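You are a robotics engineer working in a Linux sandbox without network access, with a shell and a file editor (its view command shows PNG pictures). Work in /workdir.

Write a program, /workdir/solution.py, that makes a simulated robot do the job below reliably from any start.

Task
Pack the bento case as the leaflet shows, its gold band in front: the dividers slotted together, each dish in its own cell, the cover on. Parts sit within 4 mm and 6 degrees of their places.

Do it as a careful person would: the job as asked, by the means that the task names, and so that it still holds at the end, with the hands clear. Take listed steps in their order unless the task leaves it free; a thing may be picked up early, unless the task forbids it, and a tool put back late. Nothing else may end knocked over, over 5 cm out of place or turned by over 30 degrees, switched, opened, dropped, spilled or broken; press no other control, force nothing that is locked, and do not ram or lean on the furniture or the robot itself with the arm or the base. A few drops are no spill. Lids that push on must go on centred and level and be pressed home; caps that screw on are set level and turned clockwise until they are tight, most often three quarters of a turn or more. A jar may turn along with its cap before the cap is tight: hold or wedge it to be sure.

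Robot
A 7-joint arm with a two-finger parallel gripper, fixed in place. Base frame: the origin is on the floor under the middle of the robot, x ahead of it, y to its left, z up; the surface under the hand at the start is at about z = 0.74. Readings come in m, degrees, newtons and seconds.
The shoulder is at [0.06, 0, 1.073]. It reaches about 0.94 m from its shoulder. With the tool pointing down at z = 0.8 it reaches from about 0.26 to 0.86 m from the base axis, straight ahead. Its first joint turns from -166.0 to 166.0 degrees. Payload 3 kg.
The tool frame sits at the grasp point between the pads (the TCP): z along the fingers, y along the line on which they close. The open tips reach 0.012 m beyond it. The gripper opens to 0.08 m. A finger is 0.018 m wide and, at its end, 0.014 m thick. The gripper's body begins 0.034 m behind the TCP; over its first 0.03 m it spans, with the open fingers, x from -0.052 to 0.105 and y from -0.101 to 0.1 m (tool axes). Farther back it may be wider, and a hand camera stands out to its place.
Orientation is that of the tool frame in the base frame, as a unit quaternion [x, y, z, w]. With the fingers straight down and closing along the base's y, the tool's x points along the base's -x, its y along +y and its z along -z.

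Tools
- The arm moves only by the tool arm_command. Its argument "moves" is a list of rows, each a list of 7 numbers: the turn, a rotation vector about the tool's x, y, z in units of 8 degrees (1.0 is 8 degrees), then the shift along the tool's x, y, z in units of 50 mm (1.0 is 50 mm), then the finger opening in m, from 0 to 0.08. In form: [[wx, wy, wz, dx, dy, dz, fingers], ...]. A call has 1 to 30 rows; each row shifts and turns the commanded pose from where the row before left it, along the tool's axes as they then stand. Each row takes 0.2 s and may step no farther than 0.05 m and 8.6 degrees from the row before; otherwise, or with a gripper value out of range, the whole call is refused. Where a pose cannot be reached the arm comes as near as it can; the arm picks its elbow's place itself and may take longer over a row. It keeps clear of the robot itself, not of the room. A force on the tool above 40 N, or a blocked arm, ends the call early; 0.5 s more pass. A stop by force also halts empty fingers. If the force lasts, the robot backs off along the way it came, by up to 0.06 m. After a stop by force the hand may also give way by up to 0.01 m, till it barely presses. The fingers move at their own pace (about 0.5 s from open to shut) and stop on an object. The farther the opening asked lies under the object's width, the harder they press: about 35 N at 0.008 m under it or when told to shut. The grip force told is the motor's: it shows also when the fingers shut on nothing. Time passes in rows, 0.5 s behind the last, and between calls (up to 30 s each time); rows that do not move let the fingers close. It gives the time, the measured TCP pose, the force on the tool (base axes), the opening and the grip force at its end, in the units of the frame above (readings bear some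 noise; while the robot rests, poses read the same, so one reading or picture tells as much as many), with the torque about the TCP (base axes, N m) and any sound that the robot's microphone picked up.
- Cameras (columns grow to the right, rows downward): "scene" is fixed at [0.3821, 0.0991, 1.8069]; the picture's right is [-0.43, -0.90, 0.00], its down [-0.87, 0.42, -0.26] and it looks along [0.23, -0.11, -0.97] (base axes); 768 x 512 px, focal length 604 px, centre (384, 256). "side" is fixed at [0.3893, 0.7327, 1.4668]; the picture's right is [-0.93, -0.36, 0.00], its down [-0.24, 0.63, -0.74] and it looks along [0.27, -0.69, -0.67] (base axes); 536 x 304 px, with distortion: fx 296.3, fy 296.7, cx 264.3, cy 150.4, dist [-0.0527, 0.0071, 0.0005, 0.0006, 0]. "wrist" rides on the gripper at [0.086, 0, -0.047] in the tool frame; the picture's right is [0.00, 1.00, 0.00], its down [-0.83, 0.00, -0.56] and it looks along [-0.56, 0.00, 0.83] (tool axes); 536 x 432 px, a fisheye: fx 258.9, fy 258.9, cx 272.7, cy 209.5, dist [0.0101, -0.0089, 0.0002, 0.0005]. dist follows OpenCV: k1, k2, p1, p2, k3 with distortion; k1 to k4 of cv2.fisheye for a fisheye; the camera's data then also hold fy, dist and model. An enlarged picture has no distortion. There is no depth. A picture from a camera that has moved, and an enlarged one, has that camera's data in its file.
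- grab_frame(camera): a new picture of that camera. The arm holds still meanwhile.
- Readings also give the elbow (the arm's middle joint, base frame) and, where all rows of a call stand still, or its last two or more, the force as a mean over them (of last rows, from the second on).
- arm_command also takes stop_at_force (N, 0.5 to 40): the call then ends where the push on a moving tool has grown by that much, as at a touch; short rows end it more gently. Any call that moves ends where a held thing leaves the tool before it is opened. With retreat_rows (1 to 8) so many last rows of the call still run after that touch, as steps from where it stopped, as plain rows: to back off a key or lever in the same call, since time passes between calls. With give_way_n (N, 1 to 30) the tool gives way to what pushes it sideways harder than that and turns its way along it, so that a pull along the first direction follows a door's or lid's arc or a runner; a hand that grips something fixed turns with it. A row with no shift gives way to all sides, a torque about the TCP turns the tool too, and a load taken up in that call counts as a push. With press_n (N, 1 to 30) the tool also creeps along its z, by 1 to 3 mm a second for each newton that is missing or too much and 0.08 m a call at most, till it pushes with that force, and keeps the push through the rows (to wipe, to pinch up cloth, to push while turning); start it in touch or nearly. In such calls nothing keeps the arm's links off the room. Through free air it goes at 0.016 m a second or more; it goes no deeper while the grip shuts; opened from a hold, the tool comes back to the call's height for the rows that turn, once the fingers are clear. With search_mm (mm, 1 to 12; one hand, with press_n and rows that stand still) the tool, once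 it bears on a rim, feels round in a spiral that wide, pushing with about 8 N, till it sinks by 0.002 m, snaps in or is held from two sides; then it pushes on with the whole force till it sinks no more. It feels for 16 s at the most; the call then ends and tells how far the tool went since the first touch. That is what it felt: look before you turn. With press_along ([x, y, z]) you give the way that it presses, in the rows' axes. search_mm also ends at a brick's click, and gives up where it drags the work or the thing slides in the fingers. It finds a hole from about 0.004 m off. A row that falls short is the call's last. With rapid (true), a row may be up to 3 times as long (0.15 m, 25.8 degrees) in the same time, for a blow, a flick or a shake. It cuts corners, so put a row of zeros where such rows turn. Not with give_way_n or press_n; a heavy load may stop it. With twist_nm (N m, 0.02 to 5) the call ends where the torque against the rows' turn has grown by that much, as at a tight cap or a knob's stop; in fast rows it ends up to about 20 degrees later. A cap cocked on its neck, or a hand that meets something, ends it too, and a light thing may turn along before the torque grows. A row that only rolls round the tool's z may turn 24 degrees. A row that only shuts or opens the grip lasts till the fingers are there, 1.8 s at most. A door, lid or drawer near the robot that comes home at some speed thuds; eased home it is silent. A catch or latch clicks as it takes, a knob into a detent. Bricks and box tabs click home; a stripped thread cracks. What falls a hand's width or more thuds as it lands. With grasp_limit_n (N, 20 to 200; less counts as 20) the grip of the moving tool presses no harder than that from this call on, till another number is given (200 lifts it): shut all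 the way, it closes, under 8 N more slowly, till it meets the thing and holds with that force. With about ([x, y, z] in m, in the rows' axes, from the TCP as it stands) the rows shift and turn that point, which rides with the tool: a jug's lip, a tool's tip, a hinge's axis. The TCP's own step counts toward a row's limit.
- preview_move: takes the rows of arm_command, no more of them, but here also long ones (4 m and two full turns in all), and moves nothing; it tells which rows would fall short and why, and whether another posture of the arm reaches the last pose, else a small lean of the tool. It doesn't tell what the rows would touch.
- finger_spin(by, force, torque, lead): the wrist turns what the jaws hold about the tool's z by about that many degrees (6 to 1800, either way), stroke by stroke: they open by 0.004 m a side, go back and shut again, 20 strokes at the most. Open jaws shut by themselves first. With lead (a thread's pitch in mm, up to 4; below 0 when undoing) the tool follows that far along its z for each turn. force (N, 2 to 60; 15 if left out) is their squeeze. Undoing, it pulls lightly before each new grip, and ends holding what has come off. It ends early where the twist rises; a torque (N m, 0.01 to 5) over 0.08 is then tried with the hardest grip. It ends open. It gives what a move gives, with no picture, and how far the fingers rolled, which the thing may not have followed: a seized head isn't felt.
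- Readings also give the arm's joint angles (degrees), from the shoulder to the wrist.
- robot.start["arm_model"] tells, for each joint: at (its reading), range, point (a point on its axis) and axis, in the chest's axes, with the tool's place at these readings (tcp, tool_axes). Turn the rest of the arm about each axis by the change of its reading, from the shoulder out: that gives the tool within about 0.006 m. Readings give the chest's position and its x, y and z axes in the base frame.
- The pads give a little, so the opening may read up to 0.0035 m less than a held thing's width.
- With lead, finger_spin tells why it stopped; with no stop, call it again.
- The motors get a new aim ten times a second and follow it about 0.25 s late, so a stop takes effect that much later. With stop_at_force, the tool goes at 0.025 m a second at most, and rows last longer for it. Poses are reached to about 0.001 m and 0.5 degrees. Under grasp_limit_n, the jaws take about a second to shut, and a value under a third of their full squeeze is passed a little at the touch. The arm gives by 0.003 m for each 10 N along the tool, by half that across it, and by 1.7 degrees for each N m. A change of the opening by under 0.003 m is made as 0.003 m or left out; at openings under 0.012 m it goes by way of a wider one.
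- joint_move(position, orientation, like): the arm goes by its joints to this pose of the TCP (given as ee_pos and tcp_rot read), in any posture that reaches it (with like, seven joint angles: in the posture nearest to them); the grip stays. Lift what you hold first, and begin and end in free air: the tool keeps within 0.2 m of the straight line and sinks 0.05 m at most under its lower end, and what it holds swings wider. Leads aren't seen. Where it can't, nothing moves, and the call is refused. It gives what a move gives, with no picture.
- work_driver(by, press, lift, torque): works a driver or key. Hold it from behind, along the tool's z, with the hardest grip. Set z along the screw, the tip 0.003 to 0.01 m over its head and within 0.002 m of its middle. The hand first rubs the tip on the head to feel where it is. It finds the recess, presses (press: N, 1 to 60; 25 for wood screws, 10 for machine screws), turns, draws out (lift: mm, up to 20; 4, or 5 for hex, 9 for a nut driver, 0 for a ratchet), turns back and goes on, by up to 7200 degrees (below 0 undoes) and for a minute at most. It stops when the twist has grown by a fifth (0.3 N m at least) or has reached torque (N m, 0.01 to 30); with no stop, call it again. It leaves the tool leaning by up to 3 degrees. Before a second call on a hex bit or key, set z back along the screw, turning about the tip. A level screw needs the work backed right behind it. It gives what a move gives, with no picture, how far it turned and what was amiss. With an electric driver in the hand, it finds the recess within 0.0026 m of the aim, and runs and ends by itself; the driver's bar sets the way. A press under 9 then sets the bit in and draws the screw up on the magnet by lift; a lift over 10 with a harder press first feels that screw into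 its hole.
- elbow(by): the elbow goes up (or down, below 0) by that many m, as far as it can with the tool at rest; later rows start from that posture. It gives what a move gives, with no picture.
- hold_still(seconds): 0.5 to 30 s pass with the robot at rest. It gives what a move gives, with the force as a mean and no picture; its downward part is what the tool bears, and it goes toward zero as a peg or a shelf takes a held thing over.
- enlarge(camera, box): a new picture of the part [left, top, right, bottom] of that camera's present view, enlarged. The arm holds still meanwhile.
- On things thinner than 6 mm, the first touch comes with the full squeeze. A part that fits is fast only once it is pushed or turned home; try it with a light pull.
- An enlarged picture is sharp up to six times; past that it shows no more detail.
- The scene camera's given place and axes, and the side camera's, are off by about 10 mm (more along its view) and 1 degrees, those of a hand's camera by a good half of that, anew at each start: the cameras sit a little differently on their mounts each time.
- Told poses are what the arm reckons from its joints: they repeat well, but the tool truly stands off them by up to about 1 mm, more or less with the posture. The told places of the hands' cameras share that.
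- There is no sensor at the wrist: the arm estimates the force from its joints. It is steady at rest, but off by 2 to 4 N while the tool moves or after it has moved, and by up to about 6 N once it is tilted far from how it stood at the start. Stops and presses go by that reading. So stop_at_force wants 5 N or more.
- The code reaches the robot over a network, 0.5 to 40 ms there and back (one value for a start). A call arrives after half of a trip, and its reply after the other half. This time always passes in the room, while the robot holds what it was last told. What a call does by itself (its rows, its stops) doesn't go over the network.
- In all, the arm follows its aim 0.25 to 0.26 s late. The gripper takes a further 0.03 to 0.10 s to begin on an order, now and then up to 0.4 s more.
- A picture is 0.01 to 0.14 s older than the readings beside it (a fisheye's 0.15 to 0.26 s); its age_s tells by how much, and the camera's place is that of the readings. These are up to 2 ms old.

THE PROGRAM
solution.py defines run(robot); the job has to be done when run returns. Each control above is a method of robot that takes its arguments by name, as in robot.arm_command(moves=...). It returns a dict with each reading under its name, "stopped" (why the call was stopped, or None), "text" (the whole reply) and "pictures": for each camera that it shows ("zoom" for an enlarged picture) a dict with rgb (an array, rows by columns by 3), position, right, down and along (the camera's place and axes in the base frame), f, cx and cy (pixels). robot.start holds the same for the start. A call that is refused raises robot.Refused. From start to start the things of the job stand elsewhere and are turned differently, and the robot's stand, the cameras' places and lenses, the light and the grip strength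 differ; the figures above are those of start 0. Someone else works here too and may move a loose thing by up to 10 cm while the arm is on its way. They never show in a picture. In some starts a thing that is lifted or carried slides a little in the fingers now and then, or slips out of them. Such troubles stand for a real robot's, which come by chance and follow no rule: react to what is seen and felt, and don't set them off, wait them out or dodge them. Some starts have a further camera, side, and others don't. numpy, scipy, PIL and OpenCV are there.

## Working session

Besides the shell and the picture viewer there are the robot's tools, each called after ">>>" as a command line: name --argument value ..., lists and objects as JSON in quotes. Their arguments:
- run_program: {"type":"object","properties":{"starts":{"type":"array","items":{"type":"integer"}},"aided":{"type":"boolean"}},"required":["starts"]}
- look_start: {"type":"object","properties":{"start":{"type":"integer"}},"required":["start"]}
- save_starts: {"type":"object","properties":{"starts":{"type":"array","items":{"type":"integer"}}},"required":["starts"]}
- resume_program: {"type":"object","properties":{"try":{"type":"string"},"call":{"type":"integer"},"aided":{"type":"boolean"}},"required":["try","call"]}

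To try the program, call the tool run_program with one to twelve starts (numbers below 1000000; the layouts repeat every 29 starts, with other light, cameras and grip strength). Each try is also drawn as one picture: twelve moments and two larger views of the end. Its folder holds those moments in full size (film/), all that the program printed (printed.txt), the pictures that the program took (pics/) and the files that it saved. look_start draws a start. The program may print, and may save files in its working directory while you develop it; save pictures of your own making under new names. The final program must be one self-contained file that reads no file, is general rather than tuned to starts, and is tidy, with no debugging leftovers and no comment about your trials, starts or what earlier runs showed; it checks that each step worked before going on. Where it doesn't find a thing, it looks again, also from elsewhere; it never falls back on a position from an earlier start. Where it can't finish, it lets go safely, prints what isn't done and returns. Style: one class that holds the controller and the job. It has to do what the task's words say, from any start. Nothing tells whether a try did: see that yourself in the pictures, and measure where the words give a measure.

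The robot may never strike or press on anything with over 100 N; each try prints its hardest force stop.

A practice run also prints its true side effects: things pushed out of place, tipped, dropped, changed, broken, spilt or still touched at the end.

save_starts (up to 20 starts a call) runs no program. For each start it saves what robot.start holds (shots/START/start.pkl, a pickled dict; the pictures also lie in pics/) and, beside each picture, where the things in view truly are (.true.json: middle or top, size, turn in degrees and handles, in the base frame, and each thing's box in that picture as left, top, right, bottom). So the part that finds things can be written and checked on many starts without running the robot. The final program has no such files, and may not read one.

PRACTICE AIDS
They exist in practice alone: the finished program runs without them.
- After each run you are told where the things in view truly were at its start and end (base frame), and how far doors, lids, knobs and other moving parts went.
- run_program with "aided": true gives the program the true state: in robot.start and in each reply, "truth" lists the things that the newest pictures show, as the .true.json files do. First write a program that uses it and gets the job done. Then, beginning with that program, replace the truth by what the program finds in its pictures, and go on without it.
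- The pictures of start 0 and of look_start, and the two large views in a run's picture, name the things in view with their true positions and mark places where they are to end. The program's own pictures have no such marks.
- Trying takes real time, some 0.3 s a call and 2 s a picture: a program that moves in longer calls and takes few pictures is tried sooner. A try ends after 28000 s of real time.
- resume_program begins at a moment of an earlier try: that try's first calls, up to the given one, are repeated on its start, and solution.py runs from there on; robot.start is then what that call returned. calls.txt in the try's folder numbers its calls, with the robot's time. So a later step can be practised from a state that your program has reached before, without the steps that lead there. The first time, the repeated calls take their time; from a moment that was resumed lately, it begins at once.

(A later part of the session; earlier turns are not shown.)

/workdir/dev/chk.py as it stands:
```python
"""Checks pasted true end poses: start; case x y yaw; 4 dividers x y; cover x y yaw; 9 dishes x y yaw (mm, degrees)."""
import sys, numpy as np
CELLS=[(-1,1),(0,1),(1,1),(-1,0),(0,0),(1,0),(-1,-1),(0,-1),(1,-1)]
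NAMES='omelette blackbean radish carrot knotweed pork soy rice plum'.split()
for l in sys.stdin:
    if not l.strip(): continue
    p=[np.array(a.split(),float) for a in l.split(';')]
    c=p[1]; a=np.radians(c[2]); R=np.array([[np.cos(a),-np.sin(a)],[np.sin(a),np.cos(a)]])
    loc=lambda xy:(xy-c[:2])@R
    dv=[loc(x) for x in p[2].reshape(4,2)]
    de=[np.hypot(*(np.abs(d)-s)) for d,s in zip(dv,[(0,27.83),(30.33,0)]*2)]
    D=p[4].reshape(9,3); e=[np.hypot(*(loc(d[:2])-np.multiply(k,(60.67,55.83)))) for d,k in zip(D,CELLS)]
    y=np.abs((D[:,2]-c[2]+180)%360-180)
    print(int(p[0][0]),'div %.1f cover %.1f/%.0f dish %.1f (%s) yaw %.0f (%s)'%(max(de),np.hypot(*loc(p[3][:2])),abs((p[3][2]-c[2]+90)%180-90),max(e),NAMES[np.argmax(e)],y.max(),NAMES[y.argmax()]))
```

View /workdir/runs/045_start223/film.png

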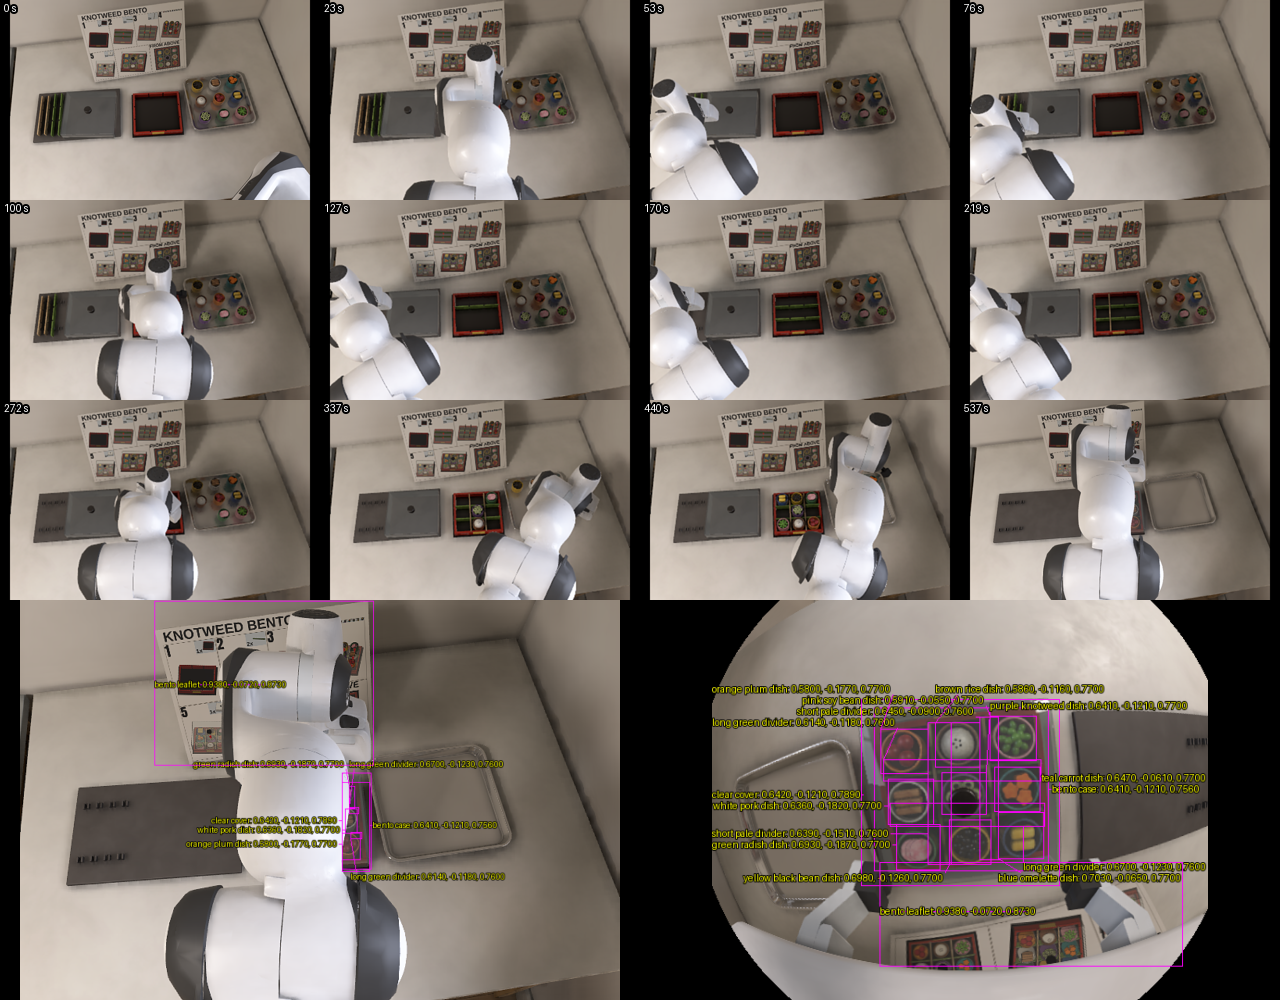

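>>> run_program --starts '[224,225,226,227,228,229,230,231,232,233,234,235]'

```text
start 224: the program ran to its end; ended at 488 s after 342 calls; force stops 0; side effects: none; picture: runs/046_start224/film.png
truly, at the start (base frame, m): bento case middle [0.594, -0.114, 0.756], turned -95.0 degrees; long green divider middle [0.652, 0.297, 0.761], turned -7.0 degrees; short pale divider middle [0.658, 0.35, 0.761], turned -7.0 degrees; long green divider middle [0.649, 0.27, 0.761], turned -7.0 degrees; short pale divider middle [0.655, 0.324, 0.761], turned -7.0 degrees; clear cover middle [0.634, 0.137, 0.79], turned -97.0 degrees; blue omelette dish middle [0.617, -0.464, 0.764], turned -88.0 degrees; yellow black bean dish middle [0.686, -0.305, 0.764], turned -88.0 degrees; green radish dish middle [0.541, -0.388, 0.764], turned -88.0 degrees; teal carrot dish middle [0.691, -0.461, 0.764], turned -88.0 degrees; purple knotweed dish middle [0.538, -0.31, 0.764], turned -88.0 degrees; white pork dish middle [0.689, -0.383, 0.764], turned -88.0 degrees; pink soy bean dish middle [0.543, -0.466, 0.764], turned -88.0 degrees; brown rice dish middle [0.612, -0.308, 0.764], turned -88.0 degrees; orange plum dish middle [0.615, -0.386, 0.764], turned -88.0 degrees
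truly, at the end (base frame, m): bento case middle [0.597, -0.115, 0.756], turned -95.0 degrees; long green divider middle [0.569, -0.112, 0.76], turned 85.0 degrees; short pale divider middle [0.594, -0.145, 0.76], turned -5.0 degrees; long green divider middle [0.625, -0.118, 0.76], turned 85.0 degrees; short pale divider middle [0.6, -0.084, 0.76], turned -5.0 degrees; clear cover middle [0.598, -0.114, 0.789], turned -95.0 degrees; blue omelette dish middle [0.659, -0.059, 0.77], turned -96.0 degrees; yellow black bean dish middle [0.654, -0.12, 0.77], turned -96.0 degrees; green radish dish middle [0.648, -0.181, 0.77], turned -96.0 degrees; teal carrot dish middle [0.603, -0.055, 0.77], turned -94.0 degrees; purple knotweed dish middle [0.597, -0.114, 0.77], turned -96.0 degrees; white pork dish middle [0.591, -0.176, 0.77], turned -96.0 degrees; pink soy bean dish middle [0.547, -0.049, 0.77], turned -96.0 degrees; brown rice dish middle [0.542, -0.11, 0.77], turned -95.0 degrees; orange plum dish middle [0.535, -0.171, 0.77], turned -95.0 degrees; bento leaflet middle [0.891, -0.107, 0.873], turned -88.0 degrees
Done: the bento case is packed.

start 225: the program ran to its end; ended at 515 s after 355 calls; force stops 0; side effects: none; picture: runs/046_start225/film.png
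truly, at the start (base frame, m): bento case middle [0.633, -0.008, 0.756], turned -83.0 degrees; long green divider middle [0.651, 0.404, 0.761], turned -2.0 degrees; short pale divider middle [0.653, 0.458, 0.761], turned -2.0 degrees; long green divider middle [0.65, 0.377, 0.761], turned -2.0 degrees; short pale divider middle [0.652, 0.431, 0.761], turned -2.0 degrees; clear cover middle [0.645, 0.243, 0.79], turned -92.0 degrees; blue omelette dish middle [0.627, -0.365, 0.764], turned -91.0 degrees; yellow black bean dish middle [0.704, -0.211, 0.764], turned -91.0 degrees; green radish dish middle [0.554, -0.285, 0.764], turned -91.0 degrees; teal carrot dish middle [0.701, -0.367, 0.764], turned -91.0 degrees; purple knotweed dish middle [0.556, -0.207, 0.764], turned -91.0 degrees; white pork dish middle [0.702, -0.289, 0.764], turned -91.0 degrees; pink soy bean dish middle [0.553, -0.363, 0.764], turned -91.0 degrees; brown rice dish middle [0.63, -0.209, 0.764], turned -91.0 degrees; orange plum dish middle [0.628, -0.287, 0.764], turned -91.0 degrees; divider board middle [0.647, 0.308, 0.749], turned -92.0 degrees
truly, at the end (base frame, m): bento case middle [0.634, -0.01, 0.756], turned -83.0 degrees; long green divider middle [0.606, -0.013, 0.76], turned 97.0 degrees; short pale divider middle [0.638, -0.04, 0.76], turned 7.0 degrees; long green divider middle [0.662, -0.006, 0.76], turned 97.0 degrees; short pale divider middle [0.63, 0.021, 0.76], turned 7.0 degrees; clear cover middle [0.635, -0.01, 0.789], turned -83.0 degrees; blue omelette dish middle [0.683, 0.058, 0.77], turned -83.0 degrees; yellow black bean dish middle [0.691, -0.003, 0.77], turned -84.0 degrees; green radish dish middle [0.697, -0.065, 0.77], turned -83.0 degrees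; teal carrot dish middle [0.627, 0.051, 0.77], turned -83.0 degrees; purple knotweed dish middle [0.634, -0.01, 0.77], turned -84.0 degrees; white pork dish middle [0.642, -0.071, 0.77], turned -83.0 degrees; pink soy bean dish middle [0.572, 0.044, 0.77], turned -82.0 degrees; brown rice dish middle [0.578, -0.016, 0.77], turned -83.0 degrees; orange plum dish middle [0.586, -0.078, 0.77], turned -83.0 degrees; bento leaflet middle [0.887, 0.015, 0.873], turned -89.0 degrees
Done: the bento case is packed.

start 226: the program ran to its end; ended at 539 s after 380 calls; force stops 0; side effects: none; picture: runs/046_start226/film.png
truly, at the start (base frame, m): bento case middle [0.496, 0.472, 0.756], turned -43.0 degrees; long green divider middle [0.22, 0.786, 0.761], turned 38.0 degrees; short pale divider middle [0.187, 0.828, 0.761], turned 38.0 degrees; long green divider middle [0.237, 0.765, 0.761], turned 38.0 degrees; short pale divider middle [0.203, 0.807, 0.761], turned 38.0 degrees; clear cover middle [0.312, 0.651, 0.79], turned -150.0 degrees; blue omelette dish middle [0.762, 0.234, 0.764], turned -43.0 degrees; yellow black bean dish middle [0.697, 0.394, 0.764], turned -43.0 degrees; green radish dish middle [0.654, 0.233, 0.764], turned -43.0 degrees; teal carrot dish middle [0.812, 0.288, 0.764], turned -43.0 degrees; purple knotweed dish middle [0.597, 0.286, 0.764], turned -43.0 degrees; white pork dish middle [0.755, 0.341, 0.764], turned -43.0 degrees; pink soy bean dish middle [0.711, 0.18, 0.764], turned -43.0 degrees; brown rice dish middle [0.647, 0.34, 0.764], turned -43.0 degrees; orange plum dish middle [0.704, 0.287, 0.764], turned -43.0 degrees; square steel tray middle [0.704, 0.287, 0.75], turned -43.0 degrees
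truly, at the end (base frame, m): bento case middle [0.498, 0.471, 0.756], turned -44.0 degrees; long green divider middle [0.479, 0.451, 0.76], turned 136.0 degrees; short pale divider middle [0.52, 0.45, 0.76], turned 46.0 degrees; long green divider middle [0.518, 0.492, 0.76], turned 136.0 degrees; short pale divider middle [0.476, 0.492, 0.76], turned 46.0 degrees; clear cover middle [0.498, 0.471, 0.789], turned 136.0 degrees; blue omelette dish middle [0.493, 0.554, 0.77], turned -44.0 degrees; yellow black bean dish middle [0.537, 0.513, 0.77], turned -44.0 degrees; green radish dish middle [0.583, 0.469, 0.77], turned -43.0 degrees; teal carrot dish middle [0.454, 0.513, 0.77], turned -44.0 degrees; purple knotweed dish middle [0.499, 0.47, 0.77], turned -43.0 degrees; white pork dish middle [0.543, 0.43, 0.77], turned -43.0 degrees; pink soy bean dish middle [0.416, 0.472, 0.77], turned -45.0 degrees; brown rice dish middle [0.459, 0.431, 0.77], turned -44.0 degrees; orange plum dish middle [0.504, 0.388, 0.77], turned -43.0 degrees; bento leaflet middle [0.725, 0.666, 0.873], turned -39.0 degrees
Done: the bento case is packed.

start 227: the program ran to its end; ended at 485 s after 341 calls; force stops 0; side effects: none; picture: runs/046_start227/film.png
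truly, at the start (base frame, m): bento case middle [0.666, -0.068, 0.756], turned -89.0 degrees; long green divider middle [0.689, 0.35, 0.761], turned 1.0 degrees; short pale divider middle [0.688, 0.404, 0.761], turned 1.0 degrees; long green divider middle [0.689, 0.323, 0.761], turned 1.0 degrees; short pale divider middle [0.689, 0.377, 0.761], turned 1.0 degrees; clear cover middle [0.691, 0.189, 0.79], turned -89.0 degrees; blue omelette dish middle [0.675, -0.408, 0.764], turned -90.0 degrees; yellow black bean dish middle [0.749, -0.252, 0.764], turned -90.0 degrees; green radish dish middle [0.601, -0.33, 0.764], turned -90.0 degrees; teal carrot dish middle [0.749, -0.408, 0.764], turned -90.0 degrees; purple knotweed dish middle [0.601, -0.252, 0.764], turned -90.0 degrees; white pork dish middle [0.749, -0.33, 0.764], turned -90.0 degrees; pink soy bean dish middle [0.601, -0.408, 0.764], turned -90.0 degrees; brown rice dish middle [0.675, -0.252, 0.764], turned -90.0 degrees; orange plum dish middle [0.675, -0.33, 0.764], turned -90.0 degrees; divider board middle [0.69, 0.254, 0.749], turned -89.0 degrees
truly, at the end (base frame, m): bento case middle [0.665, -0.071, 0.756], turned -89.0 degrees; long green divider middle [0.637, -0.071, 0.76], turned 91.0 degrees; short pale divider middle [0.666, -0.101, 0.76], turned 1.0 degrees; long green divider middle [0.693, -0.07, 0.76], turned 91.0 degrees; short pale divider middle [0.665, -0.04, 0.76], turned 1.0 degrees; clear cover middle [0.666, -0.071, 0.789], turned -89.0 degrees; blue omelette dish middle [0.721, -0.009, 0.77], turned -90.0 degrees; yellow black bean dish middle [0.722, -0.07, 0.77], turned -90.0 degrees; green radish dish middle [0.723, -0.131, 0.77], turned -88.0 degrees; teal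 carrot dish middle [0.665, -0.009, 0.77], turned -89.0 degrees; purple knotweed dish middle [0.665, -0.072, 0.77], turned -89.0 degrees; white pork dish middle [0.667, -0.133, 0.77], turned -89.0 degrees; pink soy bean dish middle [0.609, -0.01, 0.77], turned -89.0 degrees; brown rice dish middle [0.609, -0.072, 0.77], turned -89.0 degrees; orange plum dish middle [0.61, -0.134, 0.77], turned -89.0 degrees; bento leaflet middle [0.941, -0.061, 0.873], turned -90.0 degrees
Done: the bento case is packed.

start 228: the program ran to its end; ended at 541 s after 367 calls; force stops 0; side effects: none; picture: runs/046_start228/film.png
truly, at the start (base frame, m): bento case middle [0.561, 0.401, 0.756], turned -39.0 degrees; long green divider middle [0.302, 0.717, 0.761], turned 45.0 degrees; short pale divider middle [0.264, 0.755, 0.761], turned 45.0 degrees; long green divider middle [0.321, 0.697, 0.761], turned 45.0 degrees; short pale divider middle [0.283, 0.736, 0.761], turned 45.0 degrees; clear cover middle [0.416, 0.603, 0.79], turned -45.0 degrees; blue omelette dish middle [0.83, 0.18, 0.764], turned -45.0 degrees; yellow black bean dish middle [0.773, 0.343, 0.764], turned -45.0 degrees; green radish dish middle [0.722, 0.183, 0.764], turned -45.0 degrees; teal carrot dish middle [0.882, 0.232, 0.764], turned -45.0 degrees; purple knotweed dish middle [0.667, 0.239, 0.764], turned -45.0 degrees; white pork dish middle [0.828, 0.287, 0.764], turned -45.0 degrees; pink soy bean dish middle [0.777, 0.128, 0.764], turned -45.0 degrees; brown rice dish middle [0.72, 0.291, 0.764], turned -45.0 degrees; orange plum dish middle [0.781, 0.216, 0.764], turned 132.0 degrees; divider board middle [0.37, 0.649, 0.749], turned -45.0 degrees
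truly, at the end (base frame, m): bento case middle [0.564, 0.4, 0.756], turned -39.0 degrees; long green divider middle [0.546, 0.379, 0.76], turned 141.0 degrees; short pale divider middle [0.588, 0.382, 0.76], turned 51.0 degrees; long green divider middle [0.582, 0.422, 0.76], turned 141.0 degrees; short pale divider middle [0.54, 0.42, 0.76], turned 51.0 degrees; clear cover middle [0.566, 0.4, 0.789], turned -39.0 degrees; blue omelette dish middle [0.553, 0.483, 0.77], turned -40.0 degrees; yellow black bean dish middle [0.6, 0.444, 0.77], turned -40.0 degrees; green radish dish middle [0.648, 0.405, 0.77], turned -39.0 degrees; teal carrot dish middle [0.517, 0.44, 0.77], turned -38.0 degrees; purple knotweed dish middle [0.565, 0.4, 0.77], turned -39.0 degrees; white pork dish middle [0.612, 0.361, 0.77], turned -39.0 degrees; pink soy bean dish middle [0.482, 0.395, 0.77], turned -40.0 degrees; brown rice dish middle [0.529, 0.357, 0.77], turned -39.0 degrees; orange plum dish middle [0.576, 0.317, 0.77], turned -39.0 degrees; bento leaflet middle [0.756, 0.597, 0.873], turned -46.0 degrees
Done: the bento case is packed.

start 229: the program ran to its end; ended at 491 s after 342 calls; force stops 0; side effects: none; picture: runs/046_start229/film.png
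truly, at the start (base frame, m): bento case middle [0.652, -0.045, 0.756], turned -90.0 degrees; long green divider middle [0.683, 0.352, 0.761], turned -1.0 degrees; short pale divider middle [0.684, 0.406, 0.761], turned -1.0 degrees; long green divider middle [0.682, 0.325, 0.761], turned -1.0 degrees; short pale divider middle [0.683, 0.379, 0.761], turned -1.0 degrees; clear cover middle [0.68, 0.191, 0.79], turned -91.0 degrees; blue omelette dish middle [0.675, -0.408, 0.764], turned -90.0 degrees; yellow black bean dish middle [0.749, -0.252, 0.764], turned -90.0 degrees; green radish dish middle [0.601, -0.33, 0.764], turned -90.0 degrees; teal carrot dish middle [0.749, -0.408, 0.764], turned -90.0 degrees; purple knotweed dish middle [0.601, -0.252, 0.764], turned -90.0 degrees; white pork dish middle [0.749, -0.33, 0.764], turned -90.0 degrees; pink soy bean dish middle [0.601, -0.408, 0.764], turned -90.0 degrees; brown rice dish middle [0.675, -0.252, 0.764], turned -90.0 degrees; orange plum dish middle [0.675, -0.33, 0.764], turned -90.0 degrees
truly, at the end (base frame, m): bento case middle [0.653, -0.048, 0.756], turned -90.0 degrees; long green divider middle [0.625, -0.048, 0.76], turned 90.0 degrees; short pale divider middle [0.653, -0.079, 0.76], turned 0.0 degrees; long green divider middle [0.681, -0.048, 0.76], turned 90.0 degrees; short pale divider middle [0.653, -0.017, 0.76], turned 0.0 degrees; clear cover middle [0.654, -0.049, 0.789], turned -90.0 degrees; blue omelette dish middle [0.71, 0.012, 0.77], turned -90.0 degrees; yellow black bean dish middle [0.71, -0.049, 0.77], turned -90.0 degrees; green radish dish middle [0.71, -0.109, 0.77], turned -90.0 degrees; teal carrot dish middle [0.653, 0.013, 0.77], turned -90.0 degrees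; purple knotweed dish middle [0.653, -0.049, 0.77], turned -90.0 degrees; white pork dish middle [0.653, -0.11, 0.77], turned -91.0 degrees; pink soy bean dish middle [0.597, 0.012, 0.77], turned -89.0 degrees; brown rice dish middle [0.597, -0.049, 0.77], turned -90.0 degrees; orange plum dish middle [0.597, -0.111, 0.77], turned -89.0 degrees; bento leaflet middle [0.944, -0.046, 0.873], turned -87.0 degrees
Done: the bento case is packed.

start 230: the program ran to its end; ended at 519 s after 355 calls; force stops 0; side effects: none; picture: runs/046_start230/film.png
truly, at the start (base frame, m): bento case middle [0.537, 0.46, 0.756], turned -45.0 degrees; long green divider middle [0.228, 0.729, 0.761], turned 54.0 degrees; short pale divider middle [0.184, 0.76, 0.761], turned 54.0 degrees; long green divider middle [0.25, 0.713, 0.761], turned 54.0 degrees; short pale divider middle [0.206, 0.744, 0.761], turned 54.0 degrees; clear cover middle [0.359, 0.635, 0.79], turned -36.0 degrees; blue omelette dish middle [0.795, 0.22, 0.764], turned -44.0 degrees; yellow black bean dish middle [0.734, 0.381, 0.764], turned -44.0 degrees; green radish dish middle [0.688, 0.22, 0.764], turned -44.0 degrees; teal carrot dish middle [0.846, 0.273, 0.764], turned -44.0 degrees; purple knotweed dish middle [0.631, 0.274, 0.764], turned -44.0 degrees; white pork dish middle [0.79, 0.327, 0.764], turned -44.0 degrees; pink soy bean dish middle [0.744, 0.166, 0.764], turned -44.0 degrees; brown rice dish middle [0.683, 0.328, 0.764], turned -44.0 degrees; orange plum dish middle [0.739, 0.274, 0.764], turned -44.0 degrees; divider board middle [0.306, 0.673, 0.749], turned -36.0 degrees
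truly, at the end (base frame, m): bento case middle [0.54, 0.459, 0.756], turned -45.0 degrees; long green divider middle [0.52, 0.439, 0.76], turned 135.0 degrees; short pale divider middle [0.562, 0.438, 0.76], turned 45.0 degrees; long green divider middle [0.56, 0.479, 0.76], turned 135.0 degrees; short pale divider middle [0.519, 0.481, 0.76], turned 45.0 degrees; clear cover middle [0.54, 0.459, 0.789], turned -45.0 degrees; blue omelette dish middle [0.537, 0.542, 0.77], turned -46.0 degrees; yellow black bean dish middle [0.58, 0.499, 0.77], turned -45.0 degrees; green radish dish middle [0.624, 0.456, 0.77], turned -45.0 degrees; teal carrot dish middle [0.498, 0.5, 0.77], turned -44.0 degrees; purple knotweed dish middle [0.539, 0.458, 0.77], turned -44.0 degrees; white pork dish middle [0.584, 0.416, 0.77], turned -45.0 degrees; pink soy bean dish middle [0.458, 0.462, 0.77], turned -45.0 degrees; brown rice dish middle [0.501, 0.419, 0.77], turned -44.0 degrees; orange plum dish middle [0.544, 0.376, 0.77], turned -45.0 degrees; bento leaflet middle [0.766, 0.621, 0.873], turned -38.0 degrees
Done: the bento case is packed.

start 231: the program ran to its end; ended at 493 s after 341 calls; force stops 0; side effects: none; picture: runs/046_start231/film.png
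truly, at the start (base frame, m): bento case middle [0.613, -0.016, 0.756], turned -90.0 degrees; long green divider middle [0.585, 0.394, 0.761], turned 4.0 degrees; short pale divider middle [0.582, 0.448, 0.761], turned 4.0 degrees; long green divider middle [0.587, 0.367, 0.761], turned 4.0 degrees; short pale divider middle [0.583, 0.421, 0.761], turned 4.0 degrees; clear cover middle [0.596, 0.233, 0.79], turned -86.0 degrees; blue omelette dish middle [0.605, -0.368, 0.764], turned -97.0 degrees; yellow black bean dish middle [0.698, -0.223, 0.764], turned -97.0 degrees; green radish dish middle [0.541, -0.281, 0.764], turned -97.0 degrees; teal carrot dish middle [0.678, -0.378, 0.764], turned -97.0 degrees; purple knotweed dish middle [0.551, -0.204, 0.764], turned -97.0 degrees; white pork dish middle [0.688, -0.3, 0.764], turned -97.0 degrees; pink soy bean dish middle [0.531, -0.359, 0.764], turned -97.0 degrees; brown rice dish middle [0.624, -0.213, 0.764], turned -97.0 degrees; orange plum dish middle [0.615, -0.291, 0.764], turned -97.0 degrees; square steel tray middle [0.615, -0.291, 0.75], turned -97.0 degrees
truly, at the end (base frame, m): bento case middle [0.613, -0.017, 0.756], turned -90.0 degrees; long green divider middle [0.586, -0.017, 0.76], turned 90.0 degrees; short pale divider middle [0.614, -0.047, 0.76], turned 0.0 degrees; long green divider middle [0.642, -0.017, 0.76], turned 90.0 degrees; short pale divider middle [0.614, 0.014, 0.76], turned 0.0 degrees; clear cover middle [0.613, -0.017, 0.789], turned -90.0 degrees; blue omelette dish middle [0.67, 0.044, 0.77], turned -90.0 degrees; yellow black bean dish middle [0.67, -0.016, 0.77], turned -92.0 degrees; green radish dish middle [0.67, -0.078, 0.77], turned -89.0 degrees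; teal carrot dish middle [0.614, 0.043, 0.77], turned -89.0 degrees; purple knotweed dish middle [0.614, -0.018, 0.77], turned -88.0 degrees; white pork dish middle [0.614, -0.079, 0.77], turned -91.0 degrees; pink soy bean dish middle [0.557, 0.044, 0.77], turned -90.0 degrees; brown rice dish middle [0.557, -0.018, 0.77], turned -90.0 degrees; orange plum dish middle [0.558, -0.078, 0.77], turned -90.0 degrees; bento leaflet middle [0.894, -0.015, 0.873], turned -90.0 degrees
Done: the bento case is packed.

start 232: the program ran to its end; ended at 519 s after 367 calls; force stops 0; side effects: none; picture: runs/046_start232/film.png
truly, at the start (base frame, m): bento case middle [0.633, -0.018, 0.756], turned -95.0 degrees; long green divider middle [0.698, 0.396, 0.761], turned -2.0 degrees; short pale divider middle [0.699, 0.45, 0.761], turned -2.0 degrees; long green divider middle [0.697, 0.369, 0.761], turned -2.0 degrees; short pale divider middle [0.698, 0.423, 0.761], turned -2.0 degrees; clear cover middle [0.679, 0.227, 0.79], turned 174.0 degrees; blue omelette dish middle [0.659, -0.362, 0.764], turned -91.0 degrees; yellow black bean dish middle [0.735, -0.208, 0.764], turned -91.0 degrees; green radish dish middle [0.586, -0.283, 0.764], turned -91.0 degrees; teal carrot dish middle [0.733, -0.364, 0.764], turned -91.0 degrees; purple knotweed dish middle [0.587, -0.205, 0.764], turned -91.0 degrees; white pork dish middle [0.734, -0.286, 0.764], turned -91.0 degrees; pink soy bean dish middle [0.585, -0.361, 0.764], turned -91.0 degrees; brown rice dish middle [0.661, -0.206, 0.764], turned -91.0 degrees; orange plum dish middle [0.66, -0.284, 0.764], turned -91.0 degrees; square steel tray middle [0.66, -0.284, 0.75], turned -91.0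 degrees
truly, at the end (base frame, m): bento case middle [0.636, -0.02, 0.756], turned -94.0 degrees; long green divider middle [0.608, -0.018, 0.76], turned 86.0 degrees; short pale divider middle [0.639, 0.011, 0.76], turned -4.0 degrees; long green divider middle [0.665, -0.022, 0.76], turned 86.0 degrees; short pale divider middle [0.635, -0.051, 0.76], turned -4.0 degrees; clear cover middle [0.637, -0.021, 0.789], turned 86.0 degrees; blue omelette dish middle [0.696, 0.037, 0.77], turned -94.0 degrees; yellow black bean dish middle [0.693, -0.025, 0.77], turned -95.0 degrees; green radish dish middle [0.688, -0.085, 0.77], turned -94.0 degrees; teal carrot dish middle [0.642, 0.04, 0.77], turned -94.0 degrees; purple knotweed dish middle [0.635, -0.02, 0.77], turned -94.0 degrees; white pork dish middle [0.631, -0.082, 0.77], turned -95.0 degrees; pink soy bean dish middle [0.585, 0.044, 0.77], turned -95.0 degrees; brown rice dish middle [0.58, -0.016, 0.77], turned -95.0 degrees; orange plum dish middle [0.576, -0.077, 0.77], turned -94.0 degrees; bento leaflet middle [0.932, 0.009, 0.873], turned -90.0 degrees
Done: the bento case is packed.

start 233: the program ran to its end; ended at 540 s after 367 calls; force stops 0; side effects: none; picture: runs/046_start233/film.png
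truly, at the start (base frame, m): bento case middle [0.537, 0.46, 0.756], turned -45.0 degrees; long green divider middle [0.252, 0.745, 0.761], turned 51.0 degrees; short pale divider middle [0.21, 0.779, 0.761], turned 51.0 degrees; long green divider middle [0.273, 0.728, 0.761], turned 51.0 degrees; short pale divider middle [0.231, 0.762, 0.761], turned 51.0 degrees; clear cover middle [0.377, 0.644, 0.79], turned -39.0 degrees; blue omelette dish middle [0.79, 0.207, 0.764], turned -54.0 degrees; yellow black bean dish middle [0.759, 0.377, 0.764], turned -54.0 degrees; green radish dish middle [0.684, 0.227, 0.764], turned -54.0 degrees; teal carrot dish middle [0.85, 0.25, 0.764], turned -54.0 degrees; purple knotweed dish middle [0.638, 0.29, 0.764], turned -54.0 degrees; white pork dish middle [0.804, 0.314, 0.764], turned -54.0 degrees; pink soy bean dish middle [0.73, 0.164, 0.764], turned -54.0 degrees; brown rice dish middle [0.699, 0.334, 0.764], turned -54.0 degrees; orange plum dish middle [0.744, 0.27, 0.764], turned -54.0 degrees
truly, at the end (base frame, m): bento case middle [0.542, 0.461, 0.756], turned -45.0 degrees; long green divider middle [0.562, 0.481, 0.76], turned 134.0 degrees; short pale divider middle [0.564, 0.44, 0.76], turned 44.0 degrees; long green divider middle [0.522, 0.441, 0.76], turned 134.0 degrees; short pale divider middle [0.521, 0.484, 0.76], turned 44.0 degrees; clear cover middle [0.542, 0.461, 0.789], turned -46.0 degrees; blue omelette dish middle [0.539, 0.544, 0.77], turned -44.0 degrees; yellow black bean dish middle [0.583, 0.501, 0.77], turned -46.0 degrees; green radish dish middle [0.626, 0.457, 0.77], turned -44.0 degrees; teal carrot dish middle [0.501, 0.505, 0.77], turned -45.0 degrees; purple knotweed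 dish middle [0.543, 0.462, 0.77], turned -45.0 degrees; white pork dish middle [0.586, 0.417, 0.77], turned -47.0 degrees; pink soy bean dish middle [0.46, 0.465, 0.77], turned -45.0 degrees; brown rice dish middle [0.502, 0.422, 0.77], turned -45.0 degrees; orange plum dish middle [0.546, 0.378, 0.77], turned -45.0 degrees; bento leaflet middle [0.752, 0.647, 0.873], turned -46.0 degrees
Done: the bento case is packed.

start 234: the program ran to its end; ended at 490 s after 341 calls; force stops 0; side effects: none; picture: runs/046_start234/film.png
truly, at the start (base frame, m): bento case middle [0.647, -0.071, 0.756], turned -87.0 degrees; long green divider middle [0.707, 0.343, 0.761], turned -1.0 degrees; short pale divider middle [0.708, 0.397, 0.761], turned -1.0 degrees; long green divider middle [0.707, 0.316, 0.761], turned -1.0 degrees; short pale divider middle [0.708, 0.37, 0.761], turned -1.0 degrees; clear cover middle [0.705, 0.182, 0.79], turned -91.0 degrees; blue omelette dish middle [0.659, -0.421, 0.764], turned -86.0 degrees; yellow black bean dish middle [0.723, -0.261, 0.764], turned -86.0 degrees; green radish dish middle [0.58, -0.348, 0.764], turned -86.0 degrees; teal carrot dish middle [0.733, -0.416, 0.764], turned -86.0 degrees; purple knotweed dish middle [0.575, -0.27, 0.764], turned -86.0 degrees; white pork dish middle [0.728, -0.339, 0.764], turned -86.0 degrees; pink soy bean dish middle [0.585, -0.426, 0.764], turned -86.0 degrees; brown rice dish middle [0.649, -0.265, 0.764], turned -86.0 degrees; orange plum dish middle [0.661, -0.327, 0.764], turned -171.0 degrees; divider board middle [0.706, 0.247, 0.749], turned -91.0 degrees
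truly, at the end (base frame, m): bento case middle [0.651, -0.072, 0.756], turned -87.0 degrees; long green divider middle [0.622, -0.074, 0.76], turned 93.0 degrees; short pale divider middle [0.649, -0.041, 0.76], turned 3.0 degrees; long green divider middle [0.679, -0.07, 0.76], turned 93.0 degrees; short pale divider middle [0.652, -0.102, 0.76], turned 3.0 degrees; clear cover middle [0.651, -0.073, 0.789], turned -87.0 degrees; blue omelette dish middle [0.704, -0.008, 0.77], turned -87.0 degrees; yellow black bean dish middle [0.708, -0.069, 0.77], turned -87.0 degrees; green radish dish middle [0.711, -0.13, 0.77], turned -87.0 degrees; teal carrot dish middle [0.647, -0.011, 0.77], turned -87.0 degrees; purple knotweed dish middle [0.651, -0.071, 0.77], turned -87.0 degrees; white pork dish middle [0.654, -0.133, 0.77], turned -87.0 degrees; pink soy bean dish middle [0.592, -0.015, 0.77], turned -87.0 degrees; brown rice dish middle [0.595, -0.076, 0.77], turned -87.0 degrees; orange plum dish middle [0.599, -0.137, 0.77], turned -87.0 degrees; bento leaflet middle [0.946, -0.064, 0.873], turned -90.0 degrees
Done: the bento case is packed.

start 235: the program ran to its end; ended at 506 s after 355 calls; force stops 0; side effects: none; picture: runs/046_start235/film.png
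truly, at the start (base frame, m): bento case middle [0.604, -0.008, 0.756], turned -91.0 degrees; long green divider middle [0.615, 0.396, 0.761], turned -2.0 degrees; short pale divider middle [0.617, 0.45, 0.761], turned -2.0 degrees; long green divider middle [0.614, 0.369, 0.761], turned -2.0 degrees; short pale divider middle [0.616, 0.423, 0.761], turned -2.0 degrees; clear cover middle [0.609, 0.235, 0.79], turned -92.0 degrees; blue omelette dish middle [0.617, -0.361, 0.764], turned -82.0 degrees; yellow black bean dish middle [0.669, -0.196, 0.764], turned -82.0 degrees; green radish dish middle [0.533, -0.294, 0.764], turned -82.0 degrees; teal carrot dish middle [0.691, -0.351, 0.764], turned -82.0 degrees; purple knotweed dish middle [0.522, -0.217, 0.764], turned -82.0 degrees; white pork dish middle [0.68, -0.273, 0.764], turned -82.0 degrees; pink soy bean dish middle [0.544, -0.371, 0.764], turned -82.0 degrees; brown rice dish middle [0.595, -0.207, 0.764], turned -82.0 degrees; orange plum dish middle [0.606, -0.284, 0.764], turned -82.0 degrees; square steel tray middle [0.606, -0.284, 0.75], turned -82.0 degrees
truly, at the end (base frame, m): bento case middle [0.605, -0.01, 0.756], turned -91.0 degrees; long green divider middle [0.576, -0.009, 0.76], turned 89.0 degrees; short pale divider middle [0.604, -0.04, 0.76], turned -1.0 degrees; long green divider middle [0.633, -0.011, 0.76], turned 89.0 degrees; short pale divider middle [0.605, 0.021, 0.76], turned -1.0 degrees; clear cover middle [0.605, -0.01, 0.789], turned -91.0 degrees; blue omelette dish middle [0.663, 0.05, 0.77], turned -91.0 degrees; yellow black bean dish middle [0.661, -0.011, 0.77], turned -91.0 degrees; green radish dish middle [0.66, -0.072, 0.77], turned -91.0 degrees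; teal carrot dish middle [0.606, 0.051, 0.77], turned -92.0 degrees; purple knotweed dish middle [0.604, -0.009, 0.77], turned -91.0 degrees; white pork dish middle [0.604, -0.072, 0.77], turned -90.0 degrees; pink soy bean dish middle [0.55, 0.052, 0.77], turned -90.0 degrees; brown rice dish middle [0.549, -0.008, 0.77], turned -91.0 degrees; orange plum dish middle [0.548, -0.07, 0.77], turned -91.0 degrees; bento leaflet middle [0.872, -0.009, 0.873], turned -90.0 degrees
Done: the bento case is packed.
```

```bash
cd /workdir && python dev/chk.py <<EOF
224;597 -115 -95;569 -112 594 -145 625 -118 600 -84;598 -114 -95;659 -59 -96 654 -120 -96 648 -181 -96 603 -55 -94 597 -114 -96 591 -176 -96 547 -49 -96 542 -110 -95 535 -171 -95
225;634 -10 -83;606 -13 638 -40 662 -6 630 21;635 -10 -83;683 58 -83 691 -3 -84 697 -65 -83 627 51 -83 634 -10 -84 642 -71 -83 572 44 -82 578 -16 -83 586 -78 -83
226;498 471 -44;479 451 520 450 518 492 476 492;498 471 136;493 554 -44 537 513 -44 583 469 -43 454 513 -44 499 470 -43 543 430 -43 416 472 -45 459 431 -44 504 388 -43
227;665 -71 -89;637 -71 666 -101 693 -70 665 -40;666 -71 -89;721 -9 -90 722 -70 -90 723 -131 -88 665 -9 -89 665 -72 -89 667 -133 -89 609 -10 -89 609 -72 -89 610 -134 -89
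228;564 400 -39;546 379 588 382 582 422 540 420;566 400 -39;553 483 -40 600 444 -40 648 405 -39 517 440 -38 565 400 -39 612 361 -39 482 395 -40 529 357 -39 576 317 -39
229;653 -48 -90;625 -48 653 -79 681 -48 653 -17;654 -49 -90;710 12 -90 710 -49 -90 710 -109 -90 653 13 -90 653 -49 -90 653 -110 -91 597 12 -89 597 -49 -90 597 -111 -89
230;540 459 -45;520 439 562 438 560 479 519 481;540 459 -45;537 542 -46 580 499 -45 624 456 -45 498 500 -44 539 458 -44 584 416 -45 458 462 -45 501 419 -44 544 376 -45
231;613 -17 -90;586 -17 614 -47 642 -17 614 14;613 -17 -90;670 44 -90 670 -16 -92 670 -78 -89 614 43 -89 614 -18 -88 614 -79 -91 557 44 -90 557 -18 -90 558 -78 -90
232;636 -20 -94;608 -18 639 11 665 -22 635 -51;637 -21 86;696 37 -94 693 -25 -95 688 -85 -94 642 40 -94 635 -20 -94 631 -82 -95 585 44 -95 580 -16 -95 576 -77 -94
233;542 461 -45;562 481 564 440 522 441 521 484;542 461 -46;539 544 -44 583 501 -46 626 457 -44 501 505 -45 543 462 -45 586 417 -47 460 465 -45 502 422 -45 546 378 -45
234;651 -72 -87;622 -74 649 -41 679 -70 652 -102;651 -73 -87;704 -8 -87 708 -69 -87 711 -130 -87 647 -11 -87 651 -71 -87 654 -133 -87 592 -15 -87 595 -76 -87 599 -137 -87
235;605 -10 -91;576 -9 604 -40 633 -11 605 21;605 -10 -91;663 50 -91 661 -11 -91 660 -72 -91 606 51 -92 604 -9 -91 604 -72 -90 550 52 -90 549 -8 -91 548 -70 -91
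EOF
md5sum solution.py; ls runs/046_start232/pics | head -5; ls runs/046_start232/pics | wc -l
```

```text
224 div 0.9 cover 1.4/0 dish 1.4 (blackbean) yaw 1 (omelette)
225 div 0.9 cover 1.0/0 dish 1.6 (blackbean) yaw 1 (blackbean)
226 div 1.2 cover 0.0/0 dish 2.6 (radish) yaw 1 (radish)
227 div 0.9 cover 1.0/0 dish 1.7 (carrot) yaw 1 (omelette)
228 div 1.2 cover 2.0/0 dish 1.8 (carrot) yaw 1 (omelette)
229 div 0.7 cover 1.4/0 dish 2.3 (plum) yaw 1 (pork)
230 div 0.7 cover 0.0/0 dish 2.1 (carrot) yaw 1 (omelette)
231 div 1.2 cover 0.0/0 dish 1.7 (pork) yaw 2 (blackbean)
232 div 1.3 cover 1.4/0 dish 1.8 (carrot) yaw 1 (blackbean)
233 div 1.6 cover 0.0/1 dish 2.2 (carrot) yaw 2 (pork)
234 div 1.3 cover 1.0/0 dish 1.6 (plum) yaw 0 (omelette)
235 div 1.3 cover 0.0/0 dish 1.4 (knotweed) yaw 1 (carrot)
3e56a67e2dbcc8e860540d9c3aa7e26e  solution.py
000_scene.json
000_scene.png
000_side.json
000_side.png
000_wrist.json
146
```

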